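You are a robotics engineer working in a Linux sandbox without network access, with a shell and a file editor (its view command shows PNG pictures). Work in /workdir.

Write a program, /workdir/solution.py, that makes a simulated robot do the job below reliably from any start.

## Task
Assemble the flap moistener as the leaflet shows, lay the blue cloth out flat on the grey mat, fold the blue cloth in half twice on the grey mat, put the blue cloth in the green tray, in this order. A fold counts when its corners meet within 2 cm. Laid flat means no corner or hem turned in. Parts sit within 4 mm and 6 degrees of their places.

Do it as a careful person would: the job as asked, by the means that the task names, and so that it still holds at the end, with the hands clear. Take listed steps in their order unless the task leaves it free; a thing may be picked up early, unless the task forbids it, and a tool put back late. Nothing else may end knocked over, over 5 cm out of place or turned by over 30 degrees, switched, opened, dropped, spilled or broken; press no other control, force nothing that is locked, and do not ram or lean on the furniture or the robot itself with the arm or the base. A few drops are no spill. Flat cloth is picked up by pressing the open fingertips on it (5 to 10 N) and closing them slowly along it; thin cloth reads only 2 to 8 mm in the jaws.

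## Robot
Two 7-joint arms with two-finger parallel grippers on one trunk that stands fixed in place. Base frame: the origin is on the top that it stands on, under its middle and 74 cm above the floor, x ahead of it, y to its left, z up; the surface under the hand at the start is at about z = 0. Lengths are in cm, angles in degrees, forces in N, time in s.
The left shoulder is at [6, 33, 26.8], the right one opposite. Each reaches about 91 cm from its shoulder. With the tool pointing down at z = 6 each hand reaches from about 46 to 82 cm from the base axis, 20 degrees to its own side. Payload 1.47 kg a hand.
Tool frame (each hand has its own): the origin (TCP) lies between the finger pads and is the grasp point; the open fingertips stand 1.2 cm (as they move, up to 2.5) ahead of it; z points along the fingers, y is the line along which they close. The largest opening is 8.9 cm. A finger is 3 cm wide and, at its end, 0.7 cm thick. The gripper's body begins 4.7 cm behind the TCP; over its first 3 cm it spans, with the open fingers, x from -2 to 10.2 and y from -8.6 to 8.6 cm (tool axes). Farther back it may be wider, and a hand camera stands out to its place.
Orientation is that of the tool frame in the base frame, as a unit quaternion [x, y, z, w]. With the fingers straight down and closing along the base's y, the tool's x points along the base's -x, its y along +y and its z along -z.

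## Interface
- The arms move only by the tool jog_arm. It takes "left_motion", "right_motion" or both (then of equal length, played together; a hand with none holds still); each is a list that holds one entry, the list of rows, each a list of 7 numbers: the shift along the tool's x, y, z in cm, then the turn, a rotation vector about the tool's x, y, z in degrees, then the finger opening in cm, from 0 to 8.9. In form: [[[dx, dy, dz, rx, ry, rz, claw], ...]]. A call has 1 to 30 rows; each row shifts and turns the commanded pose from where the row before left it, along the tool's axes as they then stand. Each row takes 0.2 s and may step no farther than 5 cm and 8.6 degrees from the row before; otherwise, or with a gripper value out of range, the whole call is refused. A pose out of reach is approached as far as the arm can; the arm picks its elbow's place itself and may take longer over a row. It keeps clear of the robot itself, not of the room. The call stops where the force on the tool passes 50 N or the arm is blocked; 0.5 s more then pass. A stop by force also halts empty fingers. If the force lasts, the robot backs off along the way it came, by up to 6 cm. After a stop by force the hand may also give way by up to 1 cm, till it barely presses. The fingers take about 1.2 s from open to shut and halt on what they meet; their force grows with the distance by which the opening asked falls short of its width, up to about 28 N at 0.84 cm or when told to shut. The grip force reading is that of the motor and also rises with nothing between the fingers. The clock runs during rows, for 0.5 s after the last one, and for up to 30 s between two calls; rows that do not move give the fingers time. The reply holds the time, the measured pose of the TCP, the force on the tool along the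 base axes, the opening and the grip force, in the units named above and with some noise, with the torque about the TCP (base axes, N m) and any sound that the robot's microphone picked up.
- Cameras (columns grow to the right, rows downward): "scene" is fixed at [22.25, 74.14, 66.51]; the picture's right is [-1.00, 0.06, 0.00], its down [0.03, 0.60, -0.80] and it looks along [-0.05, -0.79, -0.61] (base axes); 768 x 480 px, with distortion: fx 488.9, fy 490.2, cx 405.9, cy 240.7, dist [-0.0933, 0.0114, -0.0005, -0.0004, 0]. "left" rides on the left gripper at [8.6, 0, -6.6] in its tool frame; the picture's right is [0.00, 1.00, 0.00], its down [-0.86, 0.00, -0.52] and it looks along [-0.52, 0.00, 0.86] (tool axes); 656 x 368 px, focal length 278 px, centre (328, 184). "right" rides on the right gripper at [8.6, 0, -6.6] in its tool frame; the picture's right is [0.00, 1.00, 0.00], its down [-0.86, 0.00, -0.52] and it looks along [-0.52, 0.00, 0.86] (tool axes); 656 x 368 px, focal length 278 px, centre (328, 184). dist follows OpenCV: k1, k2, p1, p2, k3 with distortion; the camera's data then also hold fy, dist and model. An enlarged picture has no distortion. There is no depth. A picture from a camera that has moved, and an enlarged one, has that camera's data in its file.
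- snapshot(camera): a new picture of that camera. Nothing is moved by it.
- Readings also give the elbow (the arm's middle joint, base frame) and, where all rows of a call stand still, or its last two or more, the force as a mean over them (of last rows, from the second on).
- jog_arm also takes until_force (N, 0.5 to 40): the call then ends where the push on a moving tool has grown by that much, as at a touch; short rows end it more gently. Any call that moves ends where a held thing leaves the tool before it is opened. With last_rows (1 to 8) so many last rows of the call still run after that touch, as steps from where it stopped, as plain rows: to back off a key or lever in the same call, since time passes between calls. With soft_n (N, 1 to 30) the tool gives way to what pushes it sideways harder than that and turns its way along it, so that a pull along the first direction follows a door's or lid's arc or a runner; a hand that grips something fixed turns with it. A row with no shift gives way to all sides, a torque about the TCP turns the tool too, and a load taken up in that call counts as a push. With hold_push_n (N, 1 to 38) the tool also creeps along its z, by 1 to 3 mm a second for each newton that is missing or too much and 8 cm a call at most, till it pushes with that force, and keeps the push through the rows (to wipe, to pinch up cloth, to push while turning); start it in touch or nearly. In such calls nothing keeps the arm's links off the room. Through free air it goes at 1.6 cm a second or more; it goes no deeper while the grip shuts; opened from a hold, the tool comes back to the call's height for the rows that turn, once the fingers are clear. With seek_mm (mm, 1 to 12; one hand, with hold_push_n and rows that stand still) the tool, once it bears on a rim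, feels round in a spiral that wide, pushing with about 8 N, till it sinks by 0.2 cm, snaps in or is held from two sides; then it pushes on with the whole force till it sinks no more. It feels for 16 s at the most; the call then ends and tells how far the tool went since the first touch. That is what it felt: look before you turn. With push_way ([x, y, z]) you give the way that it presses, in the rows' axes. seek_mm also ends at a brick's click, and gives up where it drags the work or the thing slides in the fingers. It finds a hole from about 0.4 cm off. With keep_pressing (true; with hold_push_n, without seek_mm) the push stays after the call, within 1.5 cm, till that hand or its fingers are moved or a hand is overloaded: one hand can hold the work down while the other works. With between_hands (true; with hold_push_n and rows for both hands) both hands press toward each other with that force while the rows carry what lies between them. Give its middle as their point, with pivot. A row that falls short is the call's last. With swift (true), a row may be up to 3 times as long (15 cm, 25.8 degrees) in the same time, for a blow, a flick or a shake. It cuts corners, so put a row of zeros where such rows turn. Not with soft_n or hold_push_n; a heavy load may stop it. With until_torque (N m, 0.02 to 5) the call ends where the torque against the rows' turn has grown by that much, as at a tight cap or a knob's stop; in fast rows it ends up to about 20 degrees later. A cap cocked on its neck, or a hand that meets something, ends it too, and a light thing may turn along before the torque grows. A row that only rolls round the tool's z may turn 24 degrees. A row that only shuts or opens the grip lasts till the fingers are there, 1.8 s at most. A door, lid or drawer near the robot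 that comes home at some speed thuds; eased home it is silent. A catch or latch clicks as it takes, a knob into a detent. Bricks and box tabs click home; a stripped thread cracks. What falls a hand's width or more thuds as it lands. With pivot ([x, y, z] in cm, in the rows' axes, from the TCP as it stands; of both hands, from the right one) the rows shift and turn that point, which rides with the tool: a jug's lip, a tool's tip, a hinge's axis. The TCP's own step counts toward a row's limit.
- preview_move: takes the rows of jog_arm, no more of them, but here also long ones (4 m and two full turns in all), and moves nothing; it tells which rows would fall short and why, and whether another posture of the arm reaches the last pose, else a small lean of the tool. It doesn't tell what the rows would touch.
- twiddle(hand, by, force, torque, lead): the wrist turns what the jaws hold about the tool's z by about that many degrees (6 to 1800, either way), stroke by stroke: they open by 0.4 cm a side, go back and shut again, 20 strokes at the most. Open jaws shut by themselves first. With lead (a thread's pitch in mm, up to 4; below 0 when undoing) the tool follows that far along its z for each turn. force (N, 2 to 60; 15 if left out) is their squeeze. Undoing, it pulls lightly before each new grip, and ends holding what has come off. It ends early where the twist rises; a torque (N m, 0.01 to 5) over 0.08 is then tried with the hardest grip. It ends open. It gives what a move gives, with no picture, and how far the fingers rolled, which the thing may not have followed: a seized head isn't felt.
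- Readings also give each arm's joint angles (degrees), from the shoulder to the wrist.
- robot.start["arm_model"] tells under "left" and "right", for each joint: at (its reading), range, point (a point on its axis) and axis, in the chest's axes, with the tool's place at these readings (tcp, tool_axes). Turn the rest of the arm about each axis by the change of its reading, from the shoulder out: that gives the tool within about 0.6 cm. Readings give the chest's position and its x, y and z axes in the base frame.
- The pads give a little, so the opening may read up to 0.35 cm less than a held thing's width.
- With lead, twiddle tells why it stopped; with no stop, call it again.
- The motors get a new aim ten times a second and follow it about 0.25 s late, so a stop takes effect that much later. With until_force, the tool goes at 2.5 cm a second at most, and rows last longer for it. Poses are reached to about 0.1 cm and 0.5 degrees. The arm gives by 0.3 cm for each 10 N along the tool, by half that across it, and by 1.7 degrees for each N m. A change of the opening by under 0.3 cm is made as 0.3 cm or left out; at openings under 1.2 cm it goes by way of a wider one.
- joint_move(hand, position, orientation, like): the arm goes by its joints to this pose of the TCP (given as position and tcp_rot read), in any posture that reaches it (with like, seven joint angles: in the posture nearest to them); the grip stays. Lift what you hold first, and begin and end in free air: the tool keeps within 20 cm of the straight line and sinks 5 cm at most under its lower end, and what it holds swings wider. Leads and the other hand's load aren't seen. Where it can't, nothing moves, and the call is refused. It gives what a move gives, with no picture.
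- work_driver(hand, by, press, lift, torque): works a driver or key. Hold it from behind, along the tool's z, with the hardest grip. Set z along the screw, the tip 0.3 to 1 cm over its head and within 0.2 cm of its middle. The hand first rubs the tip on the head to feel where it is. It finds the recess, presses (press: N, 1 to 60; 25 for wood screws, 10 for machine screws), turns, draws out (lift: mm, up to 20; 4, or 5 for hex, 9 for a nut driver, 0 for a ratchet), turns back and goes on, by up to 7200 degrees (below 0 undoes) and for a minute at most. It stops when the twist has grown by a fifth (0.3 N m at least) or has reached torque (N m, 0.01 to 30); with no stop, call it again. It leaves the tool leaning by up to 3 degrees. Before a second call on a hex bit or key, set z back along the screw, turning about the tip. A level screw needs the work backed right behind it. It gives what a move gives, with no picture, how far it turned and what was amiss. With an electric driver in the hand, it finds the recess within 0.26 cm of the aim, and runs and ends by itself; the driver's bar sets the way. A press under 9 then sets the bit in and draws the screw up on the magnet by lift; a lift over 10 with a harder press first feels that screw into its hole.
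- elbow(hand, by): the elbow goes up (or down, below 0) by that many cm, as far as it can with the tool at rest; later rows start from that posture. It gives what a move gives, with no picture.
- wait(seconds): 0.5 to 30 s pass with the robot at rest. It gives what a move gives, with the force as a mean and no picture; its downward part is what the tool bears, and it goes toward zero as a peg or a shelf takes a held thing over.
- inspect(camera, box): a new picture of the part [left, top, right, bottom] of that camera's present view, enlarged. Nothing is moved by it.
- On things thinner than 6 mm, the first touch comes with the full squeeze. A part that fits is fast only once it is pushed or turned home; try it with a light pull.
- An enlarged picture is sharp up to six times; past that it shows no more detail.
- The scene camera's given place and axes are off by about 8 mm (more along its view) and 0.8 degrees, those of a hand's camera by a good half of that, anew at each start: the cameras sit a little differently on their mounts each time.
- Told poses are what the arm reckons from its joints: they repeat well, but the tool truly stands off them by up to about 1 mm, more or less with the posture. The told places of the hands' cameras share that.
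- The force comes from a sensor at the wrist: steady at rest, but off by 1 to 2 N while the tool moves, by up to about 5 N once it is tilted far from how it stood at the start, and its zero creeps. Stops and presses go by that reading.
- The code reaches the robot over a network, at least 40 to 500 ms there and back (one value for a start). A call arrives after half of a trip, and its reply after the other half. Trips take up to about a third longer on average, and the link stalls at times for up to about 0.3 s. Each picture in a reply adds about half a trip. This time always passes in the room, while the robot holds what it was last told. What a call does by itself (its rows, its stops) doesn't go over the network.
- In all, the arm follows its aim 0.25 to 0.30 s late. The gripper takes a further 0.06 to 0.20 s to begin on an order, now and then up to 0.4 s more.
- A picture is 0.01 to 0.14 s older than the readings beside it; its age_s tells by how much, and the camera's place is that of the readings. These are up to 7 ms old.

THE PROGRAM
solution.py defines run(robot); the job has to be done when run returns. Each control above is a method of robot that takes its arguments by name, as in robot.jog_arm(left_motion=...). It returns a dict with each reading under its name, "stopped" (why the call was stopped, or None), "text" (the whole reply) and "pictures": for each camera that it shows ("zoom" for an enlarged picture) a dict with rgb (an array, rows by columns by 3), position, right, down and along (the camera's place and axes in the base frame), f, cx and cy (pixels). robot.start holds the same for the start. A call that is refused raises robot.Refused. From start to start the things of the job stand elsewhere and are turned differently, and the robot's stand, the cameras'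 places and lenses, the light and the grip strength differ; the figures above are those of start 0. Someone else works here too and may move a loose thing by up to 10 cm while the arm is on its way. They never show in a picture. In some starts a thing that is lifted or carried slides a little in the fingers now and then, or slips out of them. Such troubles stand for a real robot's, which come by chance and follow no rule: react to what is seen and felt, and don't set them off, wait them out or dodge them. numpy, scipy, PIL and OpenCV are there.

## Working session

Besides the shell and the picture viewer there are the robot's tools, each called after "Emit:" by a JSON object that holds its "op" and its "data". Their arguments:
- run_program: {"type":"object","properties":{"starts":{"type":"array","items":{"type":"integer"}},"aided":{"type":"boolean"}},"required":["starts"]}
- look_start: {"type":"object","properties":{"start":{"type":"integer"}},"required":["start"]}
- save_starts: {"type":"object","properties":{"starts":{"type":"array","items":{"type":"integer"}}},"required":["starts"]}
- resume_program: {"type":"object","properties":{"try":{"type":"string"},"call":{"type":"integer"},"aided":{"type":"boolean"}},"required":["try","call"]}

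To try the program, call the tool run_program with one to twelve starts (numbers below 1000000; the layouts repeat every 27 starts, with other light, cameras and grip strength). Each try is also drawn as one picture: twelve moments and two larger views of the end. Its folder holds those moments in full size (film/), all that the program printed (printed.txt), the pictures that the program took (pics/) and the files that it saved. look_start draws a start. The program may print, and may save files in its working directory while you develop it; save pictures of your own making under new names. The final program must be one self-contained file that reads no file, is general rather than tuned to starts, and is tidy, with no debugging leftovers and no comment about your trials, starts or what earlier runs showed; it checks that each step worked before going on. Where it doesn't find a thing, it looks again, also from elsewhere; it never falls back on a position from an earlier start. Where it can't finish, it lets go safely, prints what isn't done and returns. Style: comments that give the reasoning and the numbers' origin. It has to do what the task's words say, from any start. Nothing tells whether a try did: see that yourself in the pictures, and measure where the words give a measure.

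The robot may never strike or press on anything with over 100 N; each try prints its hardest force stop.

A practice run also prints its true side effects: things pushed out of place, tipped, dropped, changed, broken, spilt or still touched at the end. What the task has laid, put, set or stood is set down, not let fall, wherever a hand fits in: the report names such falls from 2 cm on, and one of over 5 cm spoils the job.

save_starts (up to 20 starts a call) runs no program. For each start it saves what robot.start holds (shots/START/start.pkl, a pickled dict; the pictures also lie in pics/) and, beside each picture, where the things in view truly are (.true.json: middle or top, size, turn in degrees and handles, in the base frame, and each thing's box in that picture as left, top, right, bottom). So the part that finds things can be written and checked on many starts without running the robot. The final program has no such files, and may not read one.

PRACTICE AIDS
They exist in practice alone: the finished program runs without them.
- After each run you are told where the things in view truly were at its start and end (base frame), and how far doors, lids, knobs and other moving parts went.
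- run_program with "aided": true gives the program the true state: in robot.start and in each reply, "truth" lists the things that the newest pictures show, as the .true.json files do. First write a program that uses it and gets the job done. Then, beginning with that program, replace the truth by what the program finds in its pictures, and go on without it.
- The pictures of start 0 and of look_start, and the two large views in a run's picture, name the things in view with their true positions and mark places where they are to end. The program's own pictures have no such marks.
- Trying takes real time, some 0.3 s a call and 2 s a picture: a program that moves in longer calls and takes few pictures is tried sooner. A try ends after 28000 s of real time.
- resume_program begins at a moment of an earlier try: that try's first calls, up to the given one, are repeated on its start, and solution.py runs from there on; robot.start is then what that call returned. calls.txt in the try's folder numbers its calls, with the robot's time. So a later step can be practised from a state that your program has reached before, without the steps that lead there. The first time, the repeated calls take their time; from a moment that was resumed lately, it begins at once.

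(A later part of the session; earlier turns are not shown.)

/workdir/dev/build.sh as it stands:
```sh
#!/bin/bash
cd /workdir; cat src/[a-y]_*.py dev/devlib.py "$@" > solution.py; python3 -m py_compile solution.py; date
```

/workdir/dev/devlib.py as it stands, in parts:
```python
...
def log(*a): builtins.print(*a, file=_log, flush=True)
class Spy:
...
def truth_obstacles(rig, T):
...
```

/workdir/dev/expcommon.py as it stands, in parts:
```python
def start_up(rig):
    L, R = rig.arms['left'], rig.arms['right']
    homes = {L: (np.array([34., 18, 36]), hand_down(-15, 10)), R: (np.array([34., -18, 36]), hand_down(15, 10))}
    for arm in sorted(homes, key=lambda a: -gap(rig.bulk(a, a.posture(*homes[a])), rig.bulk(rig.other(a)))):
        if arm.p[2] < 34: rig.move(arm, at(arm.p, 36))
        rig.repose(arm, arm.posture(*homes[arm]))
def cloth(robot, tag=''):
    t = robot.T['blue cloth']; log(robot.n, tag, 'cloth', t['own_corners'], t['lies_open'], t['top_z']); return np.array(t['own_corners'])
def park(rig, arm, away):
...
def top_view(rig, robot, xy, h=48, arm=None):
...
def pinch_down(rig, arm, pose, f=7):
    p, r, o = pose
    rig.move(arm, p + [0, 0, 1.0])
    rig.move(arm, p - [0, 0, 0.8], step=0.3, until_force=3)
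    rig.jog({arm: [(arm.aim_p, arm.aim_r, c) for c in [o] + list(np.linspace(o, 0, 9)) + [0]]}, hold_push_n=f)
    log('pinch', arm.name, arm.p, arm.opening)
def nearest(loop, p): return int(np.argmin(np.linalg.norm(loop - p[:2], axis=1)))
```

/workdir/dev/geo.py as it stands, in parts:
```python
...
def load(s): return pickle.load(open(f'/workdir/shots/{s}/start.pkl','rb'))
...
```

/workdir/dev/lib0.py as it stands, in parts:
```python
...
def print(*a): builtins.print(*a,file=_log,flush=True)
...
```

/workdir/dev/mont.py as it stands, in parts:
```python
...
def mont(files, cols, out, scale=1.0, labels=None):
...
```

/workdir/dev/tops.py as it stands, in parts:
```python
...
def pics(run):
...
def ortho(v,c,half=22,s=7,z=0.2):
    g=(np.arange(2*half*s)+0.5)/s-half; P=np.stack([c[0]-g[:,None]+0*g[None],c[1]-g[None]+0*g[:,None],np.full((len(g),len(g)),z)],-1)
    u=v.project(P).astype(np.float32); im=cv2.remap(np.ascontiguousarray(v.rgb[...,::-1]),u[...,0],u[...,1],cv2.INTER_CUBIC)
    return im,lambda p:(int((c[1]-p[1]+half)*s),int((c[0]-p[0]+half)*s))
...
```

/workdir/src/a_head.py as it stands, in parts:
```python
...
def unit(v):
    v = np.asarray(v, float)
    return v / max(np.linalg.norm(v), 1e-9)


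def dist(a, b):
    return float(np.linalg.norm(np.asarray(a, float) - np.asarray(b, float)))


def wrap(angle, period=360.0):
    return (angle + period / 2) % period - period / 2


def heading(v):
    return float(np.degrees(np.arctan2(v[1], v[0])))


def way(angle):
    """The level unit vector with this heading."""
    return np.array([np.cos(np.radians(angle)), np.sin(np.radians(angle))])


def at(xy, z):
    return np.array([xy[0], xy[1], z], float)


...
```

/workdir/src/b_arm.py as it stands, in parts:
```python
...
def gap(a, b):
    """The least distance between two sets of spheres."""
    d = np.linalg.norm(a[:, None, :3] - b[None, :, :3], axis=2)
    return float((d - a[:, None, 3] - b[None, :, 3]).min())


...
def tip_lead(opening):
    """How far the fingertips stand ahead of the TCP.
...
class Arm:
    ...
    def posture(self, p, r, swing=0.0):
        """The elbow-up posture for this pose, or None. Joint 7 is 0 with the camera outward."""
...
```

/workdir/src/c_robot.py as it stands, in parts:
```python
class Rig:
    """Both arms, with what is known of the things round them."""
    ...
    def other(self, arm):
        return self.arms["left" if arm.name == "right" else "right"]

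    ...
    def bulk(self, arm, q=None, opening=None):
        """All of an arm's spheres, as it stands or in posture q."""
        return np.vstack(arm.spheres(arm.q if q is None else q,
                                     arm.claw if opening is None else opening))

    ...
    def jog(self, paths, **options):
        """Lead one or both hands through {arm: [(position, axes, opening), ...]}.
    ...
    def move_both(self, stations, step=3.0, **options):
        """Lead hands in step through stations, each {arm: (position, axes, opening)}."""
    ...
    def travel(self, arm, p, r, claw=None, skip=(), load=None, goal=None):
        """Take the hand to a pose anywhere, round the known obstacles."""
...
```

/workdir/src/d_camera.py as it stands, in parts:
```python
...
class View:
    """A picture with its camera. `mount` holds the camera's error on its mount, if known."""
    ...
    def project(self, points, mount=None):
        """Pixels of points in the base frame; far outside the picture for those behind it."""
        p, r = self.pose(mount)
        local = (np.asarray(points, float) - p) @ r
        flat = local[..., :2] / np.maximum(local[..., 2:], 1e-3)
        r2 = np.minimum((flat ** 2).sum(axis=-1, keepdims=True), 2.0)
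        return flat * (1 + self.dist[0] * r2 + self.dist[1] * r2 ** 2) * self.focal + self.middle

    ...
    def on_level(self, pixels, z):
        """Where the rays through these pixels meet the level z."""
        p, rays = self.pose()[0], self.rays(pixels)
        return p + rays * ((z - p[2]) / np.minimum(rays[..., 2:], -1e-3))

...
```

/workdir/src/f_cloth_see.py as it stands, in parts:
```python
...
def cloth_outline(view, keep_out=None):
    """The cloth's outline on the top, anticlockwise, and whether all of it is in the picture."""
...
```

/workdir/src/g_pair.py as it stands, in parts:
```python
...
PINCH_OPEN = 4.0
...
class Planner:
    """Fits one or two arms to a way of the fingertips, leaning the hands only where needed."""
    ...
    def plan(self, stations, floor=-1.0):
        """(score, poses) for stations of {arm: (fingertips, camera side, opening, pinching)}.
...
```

```bash
cd /workdir; cat dev/exp2.py dev/exp3.py dev/tops.py dev/hangs.py dev/mont.py dev/last.sh; ls runs; cat shots/0/pics/000_scene.true.json | head -150
```

```text
def start_up(rig):
    L, R = rig.arms['left'], rig.arms['right']
    homes = {L: (np.array([34., 18, 36]), hand_down(-15, 10)), R: (np.array([34., -18, 36]), hand_down(15, 10))}
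    for arm in sorted(homes, key=lambda a: -gap(rig.bulk(a, a.posture(*homes[a])), rig.bulk(rig.other(a)))):
        if arm.p[2] < 34: rig.move(arm, at(arm.p, 36))
        rig.repose(arm, arm.posture(*homes[arm]))
def cloth(robot, tag=''):
    t = robot.T['blue cloth']; log(robot.n, tag, 'cloth', t['own_corners'], t['lies_open'], t['top_z']); return np.array(t['own_corners'])
def park(rig, arm, away):
    other = rig.bulk(rig.other(arm)); opts = []
    if (np.linalg.norm(rig.bulk(arm)[-30:, :2] - away, axis=1).min() > 36): return
    for az in range(-90, 91, 15):
        for rad in (30, 38):
            p = at(arm.base + rad * way(az), 30); q = arm.posture(p, hand_down(az))
            room = rig.clearance(arm, q, 8.9, (), other)
            if room > 3: opts.append((min(dist(p[:2], away), 46) - abs(az) / 30 + min(room, 6) / 2, az, rad))
    _, az, rad = max(opts); rig.travel(arm, at(arm.base + rad * way(az), 30), hand_down(az))
def top_view(rig, robot, xy, h=48, arm=None):
    opts = []
    for a in [arm] if arm else rig.arms.values():
        for side in range(0, 360, 30):
            p, r = cam_pose(at(xy, h), side, 12); q = a.posture(p, r); room = rig.clearance(a, q, 8.9)
            if q is not None: opts.append((min(room, 4) - np.abs(q - a.q).max() / 60 - abs(q[6]) / 100, a.name, side))
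    _, n, side = max(opts); a = rig.arms[n]; park(rig, rig.other(a), xy)
    rig.travel(a, *cam_pose(at(xy, h), side, 12), 8.9)
    return View(robot.snapshot(camera=n)['pictures'][n])
def pinch_down(rig, arm, pose, f=7):
    p, r, o = pose
    rig.move(arm, p + [0, 0, 1.0])
    rig.move(arm, p - [0, 0, 0.8], step=0.3, until_force=3)
    rig.jog({arm: [(arm.aim_p, arm.aim_r, c) for c in [o] + list(np.linspace(o, 0, 9)) + [0]]}, hold_push_n=f)
    log('pinch', arm.name, arm.p, arm.opening)
def one_hand(rig, robot, xy, axis, C, phi, reach=36, shake=False, lay=0):
    pl = Planner(rig); best = None
    for arm in rig.arms.values():
        for s0 in (axis + 90, axis - 90):
            for f in (phi, phi + 180):
                for s1 in (f + 90 + lay, f - 90 + lay):
                    s1 = s0 + wrap(s1 - s0); a, b = C - way(f) * 20, C + way(f) * 16
                    st = [(at(xy, 0), s0, PINCH_OPEN, True), (at(xy, 12), s0, 0, False), (at((xy + C) / 2, 28), s0, 0, False), (at(C, 43), (s0 + s1) / 2, 0, False), (at(a, reach + 1), s1, 0, False), (at((a + b) / 2, 14), s1, 0, False), (at(b, 1.2), s1, 0, False)]
                    x = pl.plan([{arm: s} for s in st])
                    if x and (best is None or x[0] - abs(s1 - s0) / 200 > best[0]): best = (x[0] - abs(s1 - s0) / 200, arm, x[1])
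    _, arm, poses = best; log('one', arm.name, best[0]); park(rig, rig.other(arm), C)
    p, r, o = poses[0][arm]; rig.travel(arm, p + [0, 0, 7], r, o); pinch_down(rig, arm, poses[0][arm])
    rig.move_both(poses[1:4], step=4)
    if shake:
        p, r = arm.aim_p, arm.aim_r; rig.jog({arm: [(p + [0, 0, dz], r, 0) for dz in (8, 8, 0, 0, 8, 8, 0, 0)]}, swift=True)
    robot.snapshot(camera=arm.name); oc = cloth(robot, 'hang'); log('  rel', (oc - arm.p) @ arm.r)
    rig.move_both(poses[4:], step=3); rig.move(arm, claw=4); rig.move(arm, arm.p + [0, 0, 8])
def nearest(loop, p): return int(np.argmin(np.linalg.norm(loop - p[:2], axis=1)))
def run(robot):
    robot = Spy(robot); rig = Rig(robot); start_up(rig)
    for c in ('left', 'right'): robot.snapshot(camera=c)
    truth_obstacles(rig, robot.T); M = np.array(robot.T['grey mat']['top'][:2]); C = M + [5, 0]; phi = 90
    seed = int(abs(robot.T['felt wick']['yaw']))
    for k in range(4):
        v = top_view(rig, robot, np.array(robot.T['blue cloth']['centre'][:2])); oc = cloth(robot, 'top'); loop, whole = cloth_outline(v)
        if k == 3: break
        c = np.array(robot.T['blue cloth']['centre'][:2])
        ok = [i for i in (1, 3, 0, 2) if dist(loop[nearest(loop, oc[i])], oc[i, :2]) < 1.2 and oc[i, 2] < 1 and dist(oc[i, :2], [6, 33]) > 13]
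        if not ok: log('no corner'); break
        i = ok[0]; n = nearest(loop, oc[i]); N = len(loop); a, b = loop[(n + 15) % N], loop[(n - 15) % N]; d = unit(unit(a - loop[n]) + unit(b - loop[n]))
        mode = ['along', 'shake', 'hem'][(seed + k) % 3]; log('MODE', mode, 'corner', i)
        if mode == 'hem':
            m = (n + 27) % N; t = unit(loop[(m + 6) % N] - loop[(m - 6) % N]); one_hand(rig, robot, loop[m] + 1.3 * np.array([-t[1], t[0]]), heading(t), C, phi, 33)
        else: one_hand(rig, robot, oc[i, :2] + 1.6 * d, heading(d), C, phi, 35, mode == 'shake')
def hang(rig, robot, xy, axis, S, arm):
    pl = Planner(rig); best = None
    for s0 in (axis + 90, axis - 90):
        s1 = s0 + wrap(heading(S[:2] - arm.base) - s0)
        st = [(at(xy, 0), s0, PINCH_OPEN, True), (at(xy, 12), s0, 0, False), (at((xy + S[:2]) / 2, 28), s0, 0, False), (S, s1, 0, False)]
        x = pl.plan([{arm: s} for s in st])
        if x and (best is None or x[0] - abs(s1 - s0) / 200 > best[0]): best = (x[0] - abs(s1 - s0) / 200, x[1])
    poses = best[1]; park(rig, rig.other(arm), S[:2])
    p, r, o = poses[0][arm]; rig.travel(arm, p + [0, 0, 7], r, o); pinch_down(rig, arm, poses[0][arm])
    rig.move_both(poses[1:], step=4)
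def spin(rig, arm, by):
    p, r = arm.aim_p, arm.aim_r; n = int(np.ceil(abs(by) / 10))
    if n: rig.jog({arm: [(p, turn(UP, by * (i + 1) / n) @ r, 0) for i in range(n)] + [(p, turn(UP, by) @ r, 0)] * 2})
def run(robot):
    robot = Spy(robot); rig = Rig(robot); start_up(rig); L, R = rig.arms['left'], rig.arms['right']
    for c in ('left', 'right'): robot.snapshot(camera=c)
    truth_obstacles(rig, robot.T); M = np.array(robot.T['grey mat']['top'][:2]); S = np.array([36., 10, 44])
    v = top_view(rig, robot, np.array(robot.T['blue cloth']['centre'][:2])); oc = cloth(robot, 'top'); loop, whole = cloth_outline(v)
    n = nearest(loop, oc[1]); N = len(loop); a, b = loop[(n + 15) % N], loop[(n - 15) % N]; d = unit(unit(a - loop[n]) + unit(b - loop[n]))
    hang(rig, robot, oc[1, :2] + 1.6 * d, heading(d), S, L)
    r = hand_down(105, 100); eye = at(S[:2] - 28 * way(105), 27); p = eye - r @ CAMERA_AT
    log(p, rig.best_posture(R, p, r, 8.9, (), rig.bulk(L)))
    rig.obstacles['cloth'] = Box(S[:2], 0, 14, 14, 44)
    rig.travel(R, p, r, 8.9); del rig.obstacles['cloth']
    spin(rig, L, -140)
    for k in range(8):
        if k: spin(rig, L, 40)
        robot.snapshot(camera='right'); oc = cloth(robot, 'hang'); log('  rel', ((oc - L.p) @ L.r).ravel())
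    robot.snapshot(camera='left')
# ortho views of the cloth in the top pictures of runs: tops.py run...
import sys,os,pickle; sys.path.insert(0,'/workdir/dev')
from mont import mont
src=''.join(open('/workdir/src/'+f).read() for f in sorted(os.listdir('/workdir/src')) if f.endswith('.py')); exec(src)
def pics(run):
    f=open(run+'/pics.pkl','rb')
    while True:
        try: d=pickle.load(f)
        except EOFError: return
        d['pic']['rgb']=cv2.imdecode(d['pic']['png'],1)[...,::-1]
        d['T']={}
        for x in d['truth'] or []: d['T'].setdefault(x['name'],{}).update(x)
        yield d
def ortho(v,c,half=22,s=7,z=0.2):
    g=(np.arange(2*half*s)+0.5)/s-half; P=np.stack([c[0]-g[:,None]+0*g[None],c[1]-g[None]+0*g[:,None],np.full((len(g),len(g)),z)],-1)
    u=v.project(P).astype(np.float32); im=cv2.remap(np.ascontiguousarray(v.rgb[...,::-1]),u[...,0],u[...,1],cv2.INTER_CUBIC)
    return im,lambda p:(int((c[1]-p[1]+half)*s),int((c[0]-p[0]+half)*s))
if __name__=='__main__':
    ims=[];lab=[]
    for run in sys.argv[2:]:
        for d in pics(run):
            v=View(d['pic']); t=d['T'].get('blue cloth')
            if d['n'] and t and t['top_z']<12 and v.told_r[2,2]<-0.96 and d['cam']!='scene':
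                im,P=ortho(v,t['centre'])
                for i,c in enumerate(t['own_corners']): cv2.circle(im,P(c),7,(0,0,255),1); cv2.putText(im,str(i),(P(c)[0]+7,P(c)[1]),0,0.45,(0,255,255),1)
                ims.append(im);lab.append('%s:%d %.2f'%(run.split('start')[1],d['n'],t['lies_open']))
    mont(ims,int(sys.argv[1]),'/workdir/view/a.png',1,lab)
from tops import *
ims=[]
for run in sys.argv[1:]:
    for d in pics(run):
        v=View(d['pic']); t=d['T'].get('blue cloth')
        if t and t['top_z']>30 and v.told_r[2,2]>-0.7:
            im=v.rgb[...,::-1].copy()
            for i,u in enumerate(v.project(t['own_corners'])): cv2.circle(im,(int(u[0]),int(u[1])),7,(0,0,255),1)
            ims.append(im[:,328-115:328+115])
mont(ims,8,'/workdir/view/a.png',1)
import sys, numpy as np, cv2
def mont(files, cols, out, scale=1.0, labels=None):
    ims=[cv2.imread(f) if isinstance(f,str) else f for f in files]
    ims=[cv2.resize(i,None,fx=scale,fy=scale,interpolation=cv2.INTER_AREA if scale<1 else cv2.INTER_CUBIC) for i in ims]
    h=max(i.shape[0] for i in ims); w=max(i.shape[1] for i in ims)
    rows=(len(ims)+cols-1)//cols
    M=np.zeros((rows*h,cols*w,3),np.uint8)
    for k,i in enumerate(ims):
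        r,c=divmod(k,cols); M[r*h:r*h+i.shape[0],c*w:c*w+i.shape[1]]=i
        if labels: cv2.putText(M,str(labels[k]),(c*w+4,r*h+18),0,0.6,(0,255,255),2)
    cv2.imwrite(out,M)
if __name__=='__main__':
    out,cols,scale=sys.argv[1],int(sys.argv[2]),float(sys.argv[3])
    fs=sys.argv[4:]
    mont(fs,cols,out,scale,[f.replace('/pics','')[-28:] for f in fs])
#!/bin/bash
# log and montage of the newest run: last.sh cols scale [pattern]
cd /workdir; date; d=$(ls -d runs/* | sort -t/ -k2 -n | tail -1); echo $d; cut -c1-${W:-300} $d/log.txt | tail -${N:-60}; cd $d/pics; python3 /workdir/dev/mont.py /workdir/view/a.png ${1:-3} ${2:-0.8} $(ls *.png | grep -v ^000 | grep -E "${3:-.}" | tail -${M:-30})
003_start13
004_start13
005_start13
006_start13
007_start0
007_start20
007_start6
007_start8
008_start1
008_start10
008_start13
008_start23
009_start1
009_start10
009_start13
{"time_s": 0.0, "things": [{"name": "moistener foot", "centre": [4.8, -13.0, 0.8], "size": [11.2, 8.0, 1.6], "yaw": -59.0, "tilt": 0, "foot_top_z": [0.0, 1.6], "box": [430, 213, 472, 254]}, {"name": "blue well", "centre": [19.0, -33.0, 2.6], "size": [8.4, 5.6, 5.2], "yaw": -69.0, "tilt": 0, "foot_top_z": [0.0, 5.2], "box": [374, 161, 409, 199]}, {"name": "felt wick", "centre": [42.0, -31.9, 0.9], "size": [4.0, 4.0, 1.7], "yaw": -134.0, "tilt": 0, "foot_top_z": [0.0, 1.7], "box": [290, 183, 308, 197]}, {"name": "white roller", "centre": [28.2, -31.8, 2.2], "size": [3.8, 3.8, 8.8], "yaw": 1.0, "tilt": 90, "foot_top_z": [0.1, 4.2], "box": [346, 171, 362, 198]}, {"name": "steel collar", "centre": [34.0, -18.2, 0.6], "size": [9.8, 6.3, 1.1], "yaw": -23.0, "tilt": 0, "foot_top_z": [0.0, 1.1], "box": [303, 210, 353, 236]}, {"name": "blue cloth", "centre": [29.0, 13.5, 2.4], "corners": [[26.5, 2.8, 0.3], [37.4, 17.7,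 0.9], [27.4, 24.1, 0.1], [23.6, 7.5, 1.1]], "top_z": 6.6, "own_corners": [[24.6, 15.4, 0.1], [26.5, 2.8, 0.3], [25.1, 12.8, 6.0], [27.4, 24.1, 0.1]], "lies_open": 0.23, "box": [294, 286, 378, 379]}, {"name": "green tray", "top": [24.7, -52.2, 0.4], "size": [20.8, 20.8], "yaw": -89.0}, {"name": "green tray", "centre": [24.7, -52.2, 1.1], "size": [21.4, 21.4, 2.2], "yaw": -89.0, "tilt": 0, "foot_top_z": [0.0, 2.2], "box": [329, 128, 410, 172]}, {"name": "moistener leaflet", "centre": [62.2, -27.9, 13.3], "size": [42.0, 19.3, 26.5], "yaw": -101.0, "tilt": 0, "foot_top_z": [0.0, 26.5], "box": [104, 66, 282, 265]}, {"name": "roller chock", "centre": [28.4, -31.8, 0.6], "size": [5.0, 4.8, 1.2], "yaw": -89.0, "tilt": 0, "foot_top_z": [0.0, 1.2], "box": [345, 183, 364, 198]}, {"name": "light switch rocker", "centre": [77.3, -66.0, 45.3], "handles": [[77.4, -66.0, 43.3]], "moves": "turns", "axis": [0.0, -1.0, 0.0], "pivot": [77.5, -66.0, 45.3], "now": 7.0, "shut_open": [-7.0, 7.0], "box": [151, -25, 162, -10]}]}
```

View /workdir/start0/pics/000_scene.png

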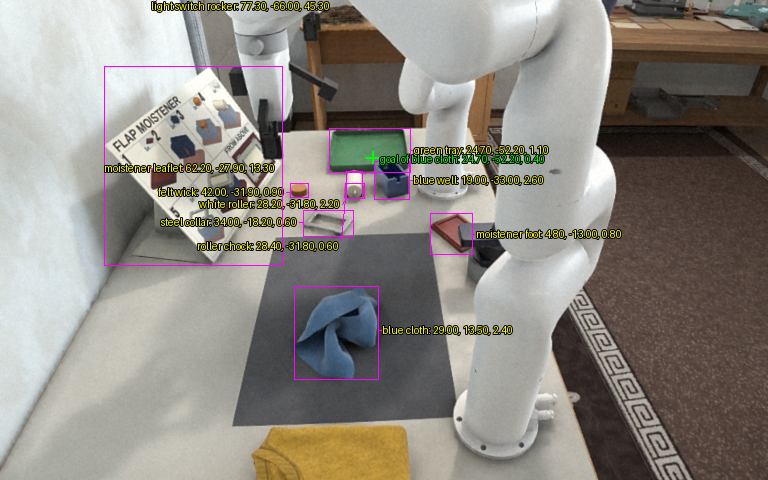

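```bash
cd /workdir
cat > dev/firsts.py <<'E'
from tops import *
ims=[];lab=[]
for run in sys.argv[2:]:
    for d in pics(run):
        v=View(d['pic']); t=d['T'].get('blue cloth')
        if d['n'] and t and t['top_z']<12 and v.told_r[2,2]<-0.96 and d['cam']!='scene':
            im,P=ortho(v,t['centre'],15,11)
            for i,c in enumerate(t['own_corners']):
                q=v.on_level(v.project(np.array(c)),0.2)
                cv2.circle(im,P(q),7,(0,0,255),1); cv2.putText(im,str(i),(P(q)[0]+7,P(q)[1]),0,0.45,(0,255,255),1)
            ims.append(im);lab.append('%s:%d %.2f'%(run.split('start')[1],d['n'],t['lies_open'])); break
mont(ims,int(sys.argv[1]),'/workdir/view/a.png',1,lab)
E
cd dev; python3 firsts.py 4 ../runs/007* ../runs/008*
```

```text
(no output)
```

View /workdir/view/a.png

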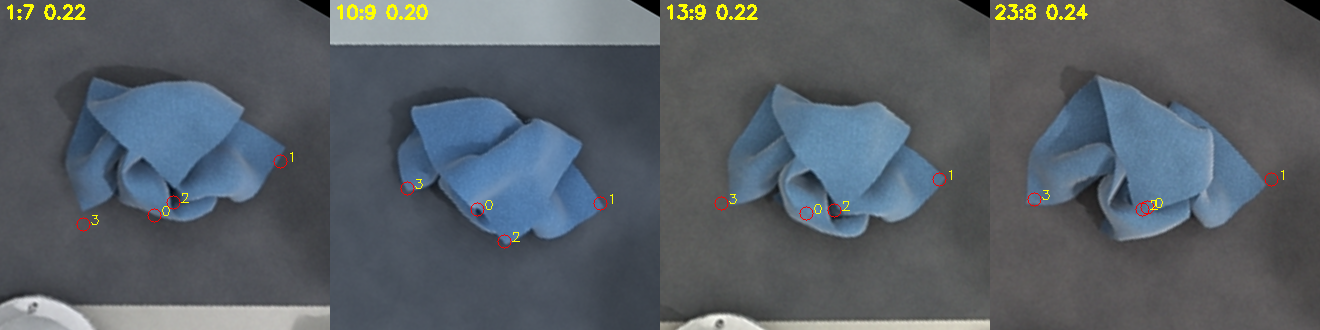

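```bash
cd /workdir; python3 - <<'E'
import json,glob
for s in range(27):
    T={}
    for f in glob.glob(f'shots/{s}/pics/*.true.json'):
        for x in json.load(open(f))['things']: T.setdefault(x['name'],{}).update(x)
    g=lambda n,k='centre':(T[n][k][:2] if n in T and k in T[n] else None)
    print(s,'mat',g('grey mat','top'),T.get('grey mat',{}).get('yaw'),'cloth',g('blue cloth'),'foot',g('moistener foot'),'tray',g('green tray'),'leaf',g('moistener leaflet'),[ (n,g(n)) for n in T if 'shirt' in n][:1])
E
```

```text
0 mat None None cloth [29.0, 13.5] foot [4.8, -13.0] tray [24.7, -52.2] leaf [62.2, -27.9] []
1 mat [28.3, 19.0] -90.0 cloth [25.2, 21.4] foot [19.8, -6.2] tray [26.7, -42.4] leaf [62.1, -18.4] []
2 mat [28.3, 24.0] -90.0 cloth [22.9, 27.0] foot [27.2, -5.6] tray [24.9, -39.0] leaf [62.9, -13.5] []
3 mat None None cloth [13.6, -7.1] foot [19.2, -39.1] tray None leaf [61.0, -8.6] []
4 mat None None cloth [21.4, 25.7] foot [20.0, -5.3] tray [27.6, -38.2] leaf [57.7, -17.2] []
5 mat [28.3, 19.0] -90.0 cloth [28.6, 22.8] foot [26.2, -7.3] tray [28.0, -43.8] leaf [58.1, -16.3] []
6 mat [16.0, 6.6] 45.0 cloth [20.0, 0.9] foot [46.1, 12.2] tray [58.7, 52.0] leaf [26.9, 58.4] []
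7 mat None None cloth [29.0, 23.1] foot [15.9, -9.1] tray [27.0, -43.2] leaf [58.3, -12.1] []
8 mat [13.6, -9.0] -45.0 cloth [7.1, -14.3] foot [26.1, -35.0] tray [60.3, -50.9] leaf [63.4, -13.7] []
9 mat [23.3, 14.0] -90.0 cloth [27.0, 17.4] foot [1.0, -16.6] tray [28.3, -47.8] leaf [56.2, -19.9] []
10 mat [28.3, 19.0] -90.0 cloth [34.1, 21.0] foot [25.0, -9.8] tray [27.9, -43.5] leaf [66.6, -17.5] []
11 mat [28.3, 19.0] -90.0 cloth [24.7, 22.6] foot [23.6, -11.7] tray [31.8, -42.2] leaf [59.2, -14.8] []
12 mat None None cloth [12.4, -11.2] foot [25.5, -39.3] tray None leaf [68.4, -10.8] []
13 mat [28.3, 19.0] -90.0 cloth [25.8, 22.7] foot [11.2, -6.9] tray [34.4, -45.7] leaf [63.9, -14.8] []
14 mat [28.3, 19.0] -90.0 cloth [31.3, 22.1] foot [21.6, -11.6] tray [27.9, -44.0] leaf [63.8, -21.9] []
15 mat [28.3, 19.0] -90.0 cloth [25.4, 22.5] foot [16.9, -5.3] tray [28.8, -43.8] leaf [60.6, -14.5] []
16 mat None None cloth [25.3, 23.3] foot [16.3, -11.0] tray [32.4, -45.1] leaf [66.7, -18.4] []
17 mat None None cloth [27.2, 13.6] foot [10.7, -11.5] tray [27.2, -48.7] leaf [60.9, -22.1] []
18 mat None None cloth [11.4, -10.8] foot [23.7, -43.7] tray [57.9, -52.6] leaf [65.3, -15.3] []
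19 mat None None cloth None foot [26.6, -10.8] tray [26.9, -45.1] leaf [65.4, -18.2] []
20 mat [28.3, 24.0] -90.0 cloth [31.3, 26.6] foot [16.2, -2.3] tray [31.8, -38.0] leaf [59.5, -15.5] []
21 mat None None cloth [28.9, 18.6] foot [11.3, -8.0] tray [28.3, -43.4] leaf [62.0, -19.1] []
22 mat [13.6, -9.0] -45.0 cloth [14.8, -2.8] foot [24.0, -39.8] tray [61.1, -49.5] leaf [67.3, -16.7] []
23 mat [28.3, 19.0] -90.0 cloth [27.6, 22.7] foot [16.4, -10.3] tray [31.5, -43.7] leaf [63.1, -15.7] []
24 mat [28.3, 19.0] -90.0 cloth [24.4, 21.0] foot [26.4, -11.4] tray [27.8, -44.9] leaf [58.5, -22.0] []
25 mat [13.6, -9.0] -45.0 cloth [13.2, -4.5] foot [23.8, -44.1] tray None leaf [63.9, -9.8] []
26 mat [28.3, 19.0] -90.0 cloth [24.0, 22.4] foot [18.6, -9.3] tray [27.0, -44.1] leaf [64.9, -21.6] []
```

```bash
cd /workdir; cat > dev/exp4.py <<'E'
def spread_plan(rig, P, Q, ends, H=30, width=30):
    """P,Q: pinch points. ends: list of (middle of final chord, drag heading, run)."""
    pl = Planner(rig); L, R = rig.arms['left'], rig.arms['right']; best = None
    for a, b in ((P, Q), (Q, P)):
        h0 = heading(a - b); d0 = dist(a, b); m0 = (a + b) / 2
        for E, phi, run in ends:
            for h1 in (phi + 90, phi - 90):
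                dh = wrap(h1 - h0)
                if abs(dh) > 120: continue
                for fl, fr in ((0, 180), (0, 0), (180, 180)):
                    S = E - way(phi) * run
                    def st(m, h, d, z, o=0, pinch=False):
                        return {L: (at(m + way(h) * d / 2, z), h + fl, o, pinch), R: (at(m - way(h) * d / 2, z), h + fr, o, pinch)}
                    d1 = max(d0, 18)
                    sts = [st(m0, h0, d0, 0, PINCH_OPEN, True), st(m0, h0, d0, 8), st((m0 + S) / 2, h0 + dh / 2, d1, 22), st(S, h0 + dh, d1, H),
                           st(S, h0 + dh, width, H), st((S + E) / 2, h0 + dh, width, 14), st(E, h0 + dh, width, 1)]
                    x = pl.plan(sts, -1 if best is None else best[0])
                    if x and (best is None or x[0] - abs(dh) / 300 > best[0]): best = (x[0] - abs(dh) / 300, x[1], (E, phi, run, h0 + dh, fl, fr))
    return pl, best
def tips(arm): return arm.p + arm.r[:, 2] * tip_lead(arm.opening)
def spread(rig, robot, P, Q, ends, width):
    L, R = rig.arms['left'], rig.arms['right']; t = time.process_time()
    pl, best = spread_plan(rig, P, Q, ends, 30, width); score, poses, (E, phi, run, h, fl, fr) = best
    log('plan', score, best[2], time.process_time() - t)
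    order = sorted((L, R), key=lambda a: -gap(rig.bulk(a, a.posture(*poses[0][a][:2])), rig.bulk(rig.other(a))))
    park(rig, order[1], poses[0][order[0]][0][:2])
    for arm in order:
        p, r, o = poses[0][arm]; rig.travel(arm, p + [0, 0, 7], r, o); pinch_down(rig, arm, poses[0][arm])
    rig.move_both(poses[1:4], step=4)
    w = at(way(h), 0); d = dist(tips(L), tips(R)); n = int((38 - d) / 1.0)
    why = rig.jog({a: [(a.aim_p + s * w * 0.5 * (i + 1), a.aim_r, 0) for i in range(n)] for a, s in ((L, 1), (R, -1))}, until_force=3)
    d = dist(tips(L), tips(R)); log('stretched', why, d, L.force, R.force, L.opening, R.opening); d -= 0.6
    robot.snapshot(camera='scene'); cloth(robot, 'hang')
    def st(m, z): return {L: (at(m + way(h) * d / 2, z), h + fl, 0, False), R: (at(m - way(h) * d / 2, z), h + fr, 0, False)}
    D = 24 if d < 26 else 20
    path = [(run, D + 2.5), (run - 10, D - 4), (3, 2.0), (0, 1.0)]
    x = pl.plan([st(E - way(phi) * s, z) for s, z in path], -5); log('lay', x[0])
    rig.move_both(x[1], step=2)
    log('laid', L.opening, R.opening, L.force, R.force)
    rig.jog({a: [(a.aim_p, a.aim_r, 4)] for a in (L, R)})
    rig.move_both([{a: (a.aim_p + [0, 0, 9], a.aim_r, 4) for a in (L, R)}])
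def run(robot):
    robot = Spy(robot); rig = Rig(robot); start_up(rig); L, R = rig.arms['left'], rig.arms['right']
    for c in ('left', 'right'): robot.snapshot(camera=c)
    truth_obstacles(rig, robot.T); M = np.array(robot.T['grey mat']['top'][:2]); C = M + [2, -8]
    ends = [(C + way(0) * 11, 0, 29), (C + way(180) * 9, 180, 31)]
    v = top_view(rig, robot, np.array(robot.T['blue cloth']['centre'][:2])); oc = cloth(robot, 'top'); loop, whole = cloth_outline(v)
    n = nearest(loop, oc[1]); N = len(loop); c = loop.mean(axis=0)
    m = (n + 25) % N; t = unit(loop[(m + 5) % N] - loop[(m - 5) % N]); P = loop[m] + 1.5 * np.array([-t[1], t[0]])
    m = nearest(loop, oc[3]); Q = loop[m] + 1.6 * unit(c - loop[m])
    spread(rig, robot, P, Q, ends, 29)
    for k in range(2):
        v = top_view(rig, robot, np.array(robot.T['blue cloth']['centre'][:2])); oc = cloth(robot, 'top'); loop, whole = cloth_outline(v)
        if k == 1: break
        c = oc[:, :2].mean(axis=0); out = [dist(loop[nearest(loop, o)], o[:2]) for o in oc]
        pairs = [(dist(oc[i, :2], oc[(i + 1) % 4, :2]) - 5 * (out[i] + out[(i + 1) % 4]), i) for i in range(4)]; log(out, pairs)
        i = max(pairs)[1]; a, b = oc[i, :2], oc[(i + 1) % 4, :2]; t = unit(b - a); nn = np.array([-t[1], t[0]]); nn *= np.sign(nn @ (loop.mean(axis=0) - a))
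        ends = [(C + way(0) * 12, 0, 32), (C + way(180) * 11, 180, 34)]
        spread(rig, robot, a + 1.5 * t + 2.2 * nn, b - 1.5 * t + 2.2 * nn, ends, 23)
E
dev/build.sh dev/expcommon.py dev/exp4.py
```

```text
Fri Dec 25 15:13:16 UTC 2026
```

Emit:
{"op": "run_program", "data": {"starts": [1,10,13,23], "aided": true}}

```text
start 1: the program crashed; ended at 33 s after 13 calls; force stops 0; side effects: blotting cloth is still touched; picture: runs/010_start1/film.png
truly, at the start (base frame, cm): moistener foot middle [19.8, -6.2, 0.8], turned -89.0 degrees; blue well middle [42.1, -23.9, 2.6], turned -5.0 degrees; felt wick middle [42.5, -6.4, 0.9], turned 162.0 degrees; white roller middle [27.7, -20.9, 2.2], turned -4.0 degrees; steel collar middle [14.1, -21.6, 0.6], turned -102.0 degrees; blue cloth middle [25.2, 21.4, 2.3], its own corners [[20.6, 22.4, 0.1], [25.5, 10.9, 0.2], [22.1, 20.7, 4.4], [19.8, 28.8, 0.1]], 22% lying open; grey mat top [28.3, 19.0, 0.0], turned -90.0 degrees; green tray top [26.7, -42.4, 0.4], turned -93.0 degrees; roller chock middle [27.9, -20.9, 0.6], turned -94.0 degrees; moistener leaflet middle [62.1, -18.4, 13.3], turned -82.0 degrees; green tray middle [26.7, -42.4, 1.1], turned -93.0 degrees
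truly, at the end (base frame, cm): moistener foot middle [19.8, -6.2, 0.8], turned -89.0 degrees; blue well middle [42.1, -23.9, 2.6], turned -5.0 degrees; felt wick middle [42.5, -6.4, 0.9], turned 162.0 degrees; white roller middle [27.7, -20.9, 2.2], turned -4.0 degrees; steel collar middle [14.1, -21.6, 0.6], turned -102.0 degrees; blue cloth middle [25.3, 22.0, 2.0], its own corners [[20.7, 22.4, 0.1], [25.5, 10.8, 0.2], [23.7, 19.5, 3.4], [19.6, 27.9, 0.1]], 22% lying open; grey mat top [28.3, 19.0, 0.0], turned -90.0 degrees; green tray top [26.7, -42.4, 0.4], turned -93.0 degrees; folded yellow t-shirt middle [30.6, 53.8, 3.0], turned -89.0 degrees; yellow t-shirt middle [28.8, 54.4, 5.2], its own corners (two of the hem, then the upper outer ends) [[38.5, 57.5, 4.9], [38.2, 51.0, 5.5], [31.6, 48.8, 5.0], [31.0, 60.0, 5.0]], the middle of its top edge [38.7, 54.5, 4.7], 28% lying open; folded yellow t-shirt middle [30.1, 54.2, 1.0], turned -91.0 degrees
Traceback (most recent call last):
  File "solution.py", line 749, in run
    spread(rig, robot, P, Q, ends, 29)
    ~~~~~~^^^^^^^^^^^^^^^^^^^^^^^^^^^^
  File "solution.py", line 726, in spread
    p, r, o = poses[0][arm]; rig.travel(arm, p + [0, 0, 7], r, o); pinch_down(rig, arm, poses[0][arm])
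                             ~~~~~~~~~~^^^^^^^^^^^^^^^^^^^^^^^^^^
  File "solution.py", line 452, in travel
    raise Trouble(stopped)
<run_path>.Trouble: stopped in row 22 (left hand): the arm was blocked (arm near the other arm); the commanded pose is now the measured one

start 10: the program crashed; ended at 60 s after 21 calls; force stops 0; side effects: blotting cloth is still touched; picture: runs/010_start10/film.png
truly, at the start (base frame, cm): moistener foot middle [25.0, -9.8, 0.8], turned -98.0 degrees; felt wick middle [13.7, -7.3, 0.9], turned 178.0 degrees; white roller middle [35.8, -23.5, 2.2], turned -15.0 degrees; steel collar middle [37.3, -5.6, 0.6], turned 117.0 degrees; blue cloth middle [34.1, 21.0, 2.4], its own corners [[30.1, 22.6, 0.9], [30.6, 11.4, 0.2], [27.6, 20.2, 3.1], [32.0, 29.0, 0.1]], 20% lying open; grey mat top [28.3, 19.0, 0.0], turned -90.0 degrees; roller chock middle [35.9, -23.5, 0.6], turned -105.0 degrees; moistener leaflet middle [66.6, -17.5, 13.3], turned -91.0 degrees; green tray middle [27.9, -43.5, 1.1], turned -96.0 degrees; light switch rocker middle [77.4, -56.0, 45.3], turned to 7.0 degrees (shut -7.0, open 7.0)
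truly, at the end (base frame, cm): moistener foot middle [25.0, -9.8, 0.8], turned -98.0 degrees; blue well middle [13.6, -22.6, 2.6], turned 20.0 degrees; felt wick middle [13.7, -7.3, 0.9], turned 178.0 degrees; white roller middle [35.8, -23.5, 2.2], turned -15.0 degrees; steel collar middle [37.3, -5.6, 0.6], turned 117.0 degrees; blue cloth middle [13.1, -5.9, 13.7], its own corners [[18.8, -1.5, 0.1], [15.1, -10.2, 11.6], [7.2, -7.4, 20.9], [16.4, -6.2, 1.8]], 12% lying open; grey mat top [28.3, 19.0, 0.0], turned -90.0 degrees; green tray top [27.9, -43.5, 0.4], turned -96.0 degrees; yellow t-shirt middle [28.8, 54.4, 5.2], its own corners (two of the hem, then the upper outer ends) [[38.5, 57.5, 4.9], [38.2, 51.0, 5.5], [31.6, 48.9, 5.0], [30.9, 60.0, 5.0]], the middle of its top edge [38.7, 54.5, 4.7], 28% lying open; roller chock middle [35.9, -23.5, 0.6], turned -105.0 degrees; folded yellow t-shirt middle [30.6, 53.8, 3.0], turned -89.0 degrees; folded yellow t-shirt middle [30.1, 54.2, 1.0], turned -91.0 degrees
truly, parts that move: light switch rocker turns from -7 (shut) to 7 (open) degrees: 7 at the start, 7 to 7 on the way, 7 at the end
Traceback (most recent call last):
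  File "solution.py", line 749, in run
    spread(rig, robot, P, Q, ends, 29)
    ~~~~~~^^^^^^^^^^^^^^^^^^^^^^^^^^^^
  File "solution.py", line 736, in spread
    rig.move_both(x[1], step=2)
    ~~~~~~~~~~~~~^^^^^^^^^^^^^^
  File "solution.py", line 353, in move_both
    return self.jog(paths, **options)
           ~~~~~~~~^^^^^^^^^^^^^^^^^^
  File "solution.py", line 324, in jog
    raise Trouble("an arm cannot reach its aim")
<run_path>.Trouble: an arm cannot reach its aim

start 13: the program crashed; ended at 42 s after 15 calls; force stops 0; side effects: blotting cloth is still touched; picture: runs/010_start13/film.png
truly, at the start (base frame, cm): moistener foot middle [11.2, -6.9, 0.8], turned -97.0 degrees; blue well middle [21.1, -21.2, 2.6], turned -96.0 degrees; felt wick middle [6.6, -19.4, 0.9], turned 94.0 degrees; white roller middle [28.4, -27.7, 2.2], turned -5.0 degrees; steel collar middle [36.2, -7.3, 0.6], turned 14.0 degrees; blue cloth middle [25.8, 22.7, 2.3], its own corners [[21.4, 24.4, 0.4], [24.5, 12.3, 0.2], [22.0, 21.9, 4.5], [22.3, 32.1, 0.1]], 22% lying open; grey mat top [28.3, 19.0, 0.0], turned -90.0 degrees; green tray top [34.4, -45.7, 0.4], turned -90.0 degrees; green tray middle [34.4, -45.7, 1.1], turned -90.0 degrees; roller chock middle [28.6, -27.7, 0.6], turned -96.0 degrees; moistener leaflet middle [63.9, -14.8, 13.3], turned -88.0 degrees
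truly, at the end (base frame, cm): moistener foot middle [11.2, -6.9, 0.8], turned -97.0 degrees; blue well middle [21.1, -21.2, 2.6], turned -96.0 degrees; felt wick middle [6.6, -19.4, 0.9], turned 94.0 degrees; blue cloth middle [26.1, 23.1, 1.9], its own corners [[21.4, 24.4, 0.3], [24.5, 12.3, 0.2], [24.8, 22.4, 1.9], [22.1, 31.6, 1.1]], 24% lying open; grey mat top [28.3, 19.0, 0.0], turned -90.0 degrees; folded yellow t-shirt middle [30.6, 53.8, 3.0], turned -89.0 degrees; yellow t-shirt middle [28.8, 54.4, 5.2], its own corners (two of the hem, then the upper outer ends) [[38.5, 57.5, 4.9], [38.2, 51.0, 5.5], [31.6, 48.8, 5.0], [31.0, 60.0, 5.0]], the middle of its top edge [38.7, 54.5, 4.7], 28% lying open; folded yellow t-shirt middle [30.1, 54.2, 1.0], turned -91.0 degrees
Traceback (most recent call last):
  File "solution.py", line 749, in run
    spread(rig, robot, P, Q, ends, 29)
    ~~~~~~^^^^^^^^^^^^^^^^^^^^^^^^^^^^
  File "solution.py", line 726, in spread
    p, r, o = poses[0][arm]; rig.travel(arm, p + [0, 0, 7], r, o); pinch_down(rig, arm, poses[0][arm])
                             ~~~~~~~~~~^^^^^^^^^^^^^^^^^^^^^^^^^^
  File "solution.py", line 452, in travel
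    raise Trouble(stopped)
<run_path>.Trouble: stopped in row 23 (left hand): the arm was blocked (arm near the other arm); the commanded pose is now the measured one

start 23: the program crashed; ended at 32 s after 13 calls; force stops 0; side effects: blotting cloth is still touched; picture: runs/010_start23/film.png
truly, at the start (base frame, cm): moistener foot middle [16.4, -10.3, 0.8], turned -79.0 degrees; blue well middle [18.7, -26.7, 2.6], turned 178.0 degrees; felt wick middle [28.8, -12.5, 0.9], turned 130.0 degrees; white roller middle [32.9, -23.1, 2.2], turned -3.0 degrees; steel collar middle [40.0, -10.8, 0.6], turned -140.0 degrees; blue cloth middle [27.6, 22.7, 2.5], its own corners [[23.8, 23.4, 1.0], [26.3, 12.1, 0.2], [24.0, 23.7, 5.5], [24.5, 33.7, 0.1]], 24% lying open; grey mat top [28.3, 19.0, 0.0], turned -90.0 degrees; green tray top [31.5, -43.7, 0.4], turned -93.0 degrees; roller chock middle [33.1, -23.1, 0.6], turned -93.0 degrees; moistener leaflet middle [63.1, -15.7, 13.3], turned -80.0 degrees; green tray middle [31.5, -43.7, 1.1], turned -93.0 degrees
truly, at the end (base frame, cm): moistener foot middle [16.4, -10.3, 0.8], turned -79.0 degrees; blue well middle [18.7, -26.7, 2.6], turned 178.0 degrees; felt wick middle [28.8, -12.5, 0.9], turned 130.0 degrees; white roller middle [32.9, -23.1, 2.2], turned -3.0 degrees; steel collar middle [40.0, -10.8, 0.6], turned -140.0 degrees; blue cloth middle [27.5, 22.9, 2.3], its own corners [[23.7, 23.4, 0.9], [26.3, 12.1, 0.2], [24.4, 24.0, 5.2], [23.4, 33.0, 0.1]], 24% lying open; grey mat top [28.3, 19.0, 0.0], turned -90.0 degrees; green tray top [31.5, -43.7, 0.4], turned -93.0 degrees; folded yellow t-shirt middle [30.6, 53.8, 3.0], turned -89.0 degrees; yellow t-shirt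 middle [28.8, 54.4, 5.2], its own corners (two of the hem, then the upper outer ends) [[38.5, 57.5, 4.9], [38.2, 51.0, 5.5], [31.6, 48.8, 5.0], [31.0, 60.0, 5.0]], the middle of its top edge [38.7, 54.5, 4.7], 28% lying open; folded yellow t-shirt middle [30.1, 54.2, 1.0], turned -91.0 degrees; roller chock middle [33.1, -23.1, 0.6], turned -93.0 degrees
Traceback (most recent call last):
  File "solution.py", line 749, in run
    spread(rig, robot, P, Q, ends, 29)
    ~~~~~~^^^^^^^^^^^^^^^^^^^^^^^^^^^^
  File "solution.py", line 726, in spread
    p, r, o = poses[0][arm]; rig.travel(arm, p + [0, 0, 7], r, o); pinch_down(rig, arm, poses[0][arm])
                             ~~~~~~~~~~^^^^^^^^^^^^^^^^^^^^^^^^^^
  File "solution.py", line 450, in travel
    stopped = self.jog({arm: path})
  File "solution.py", line 324, in jog
    raise Trouble("an arm cannot reach its aim")
<run_path>.Trouble: an arm cannot reach its aim
```

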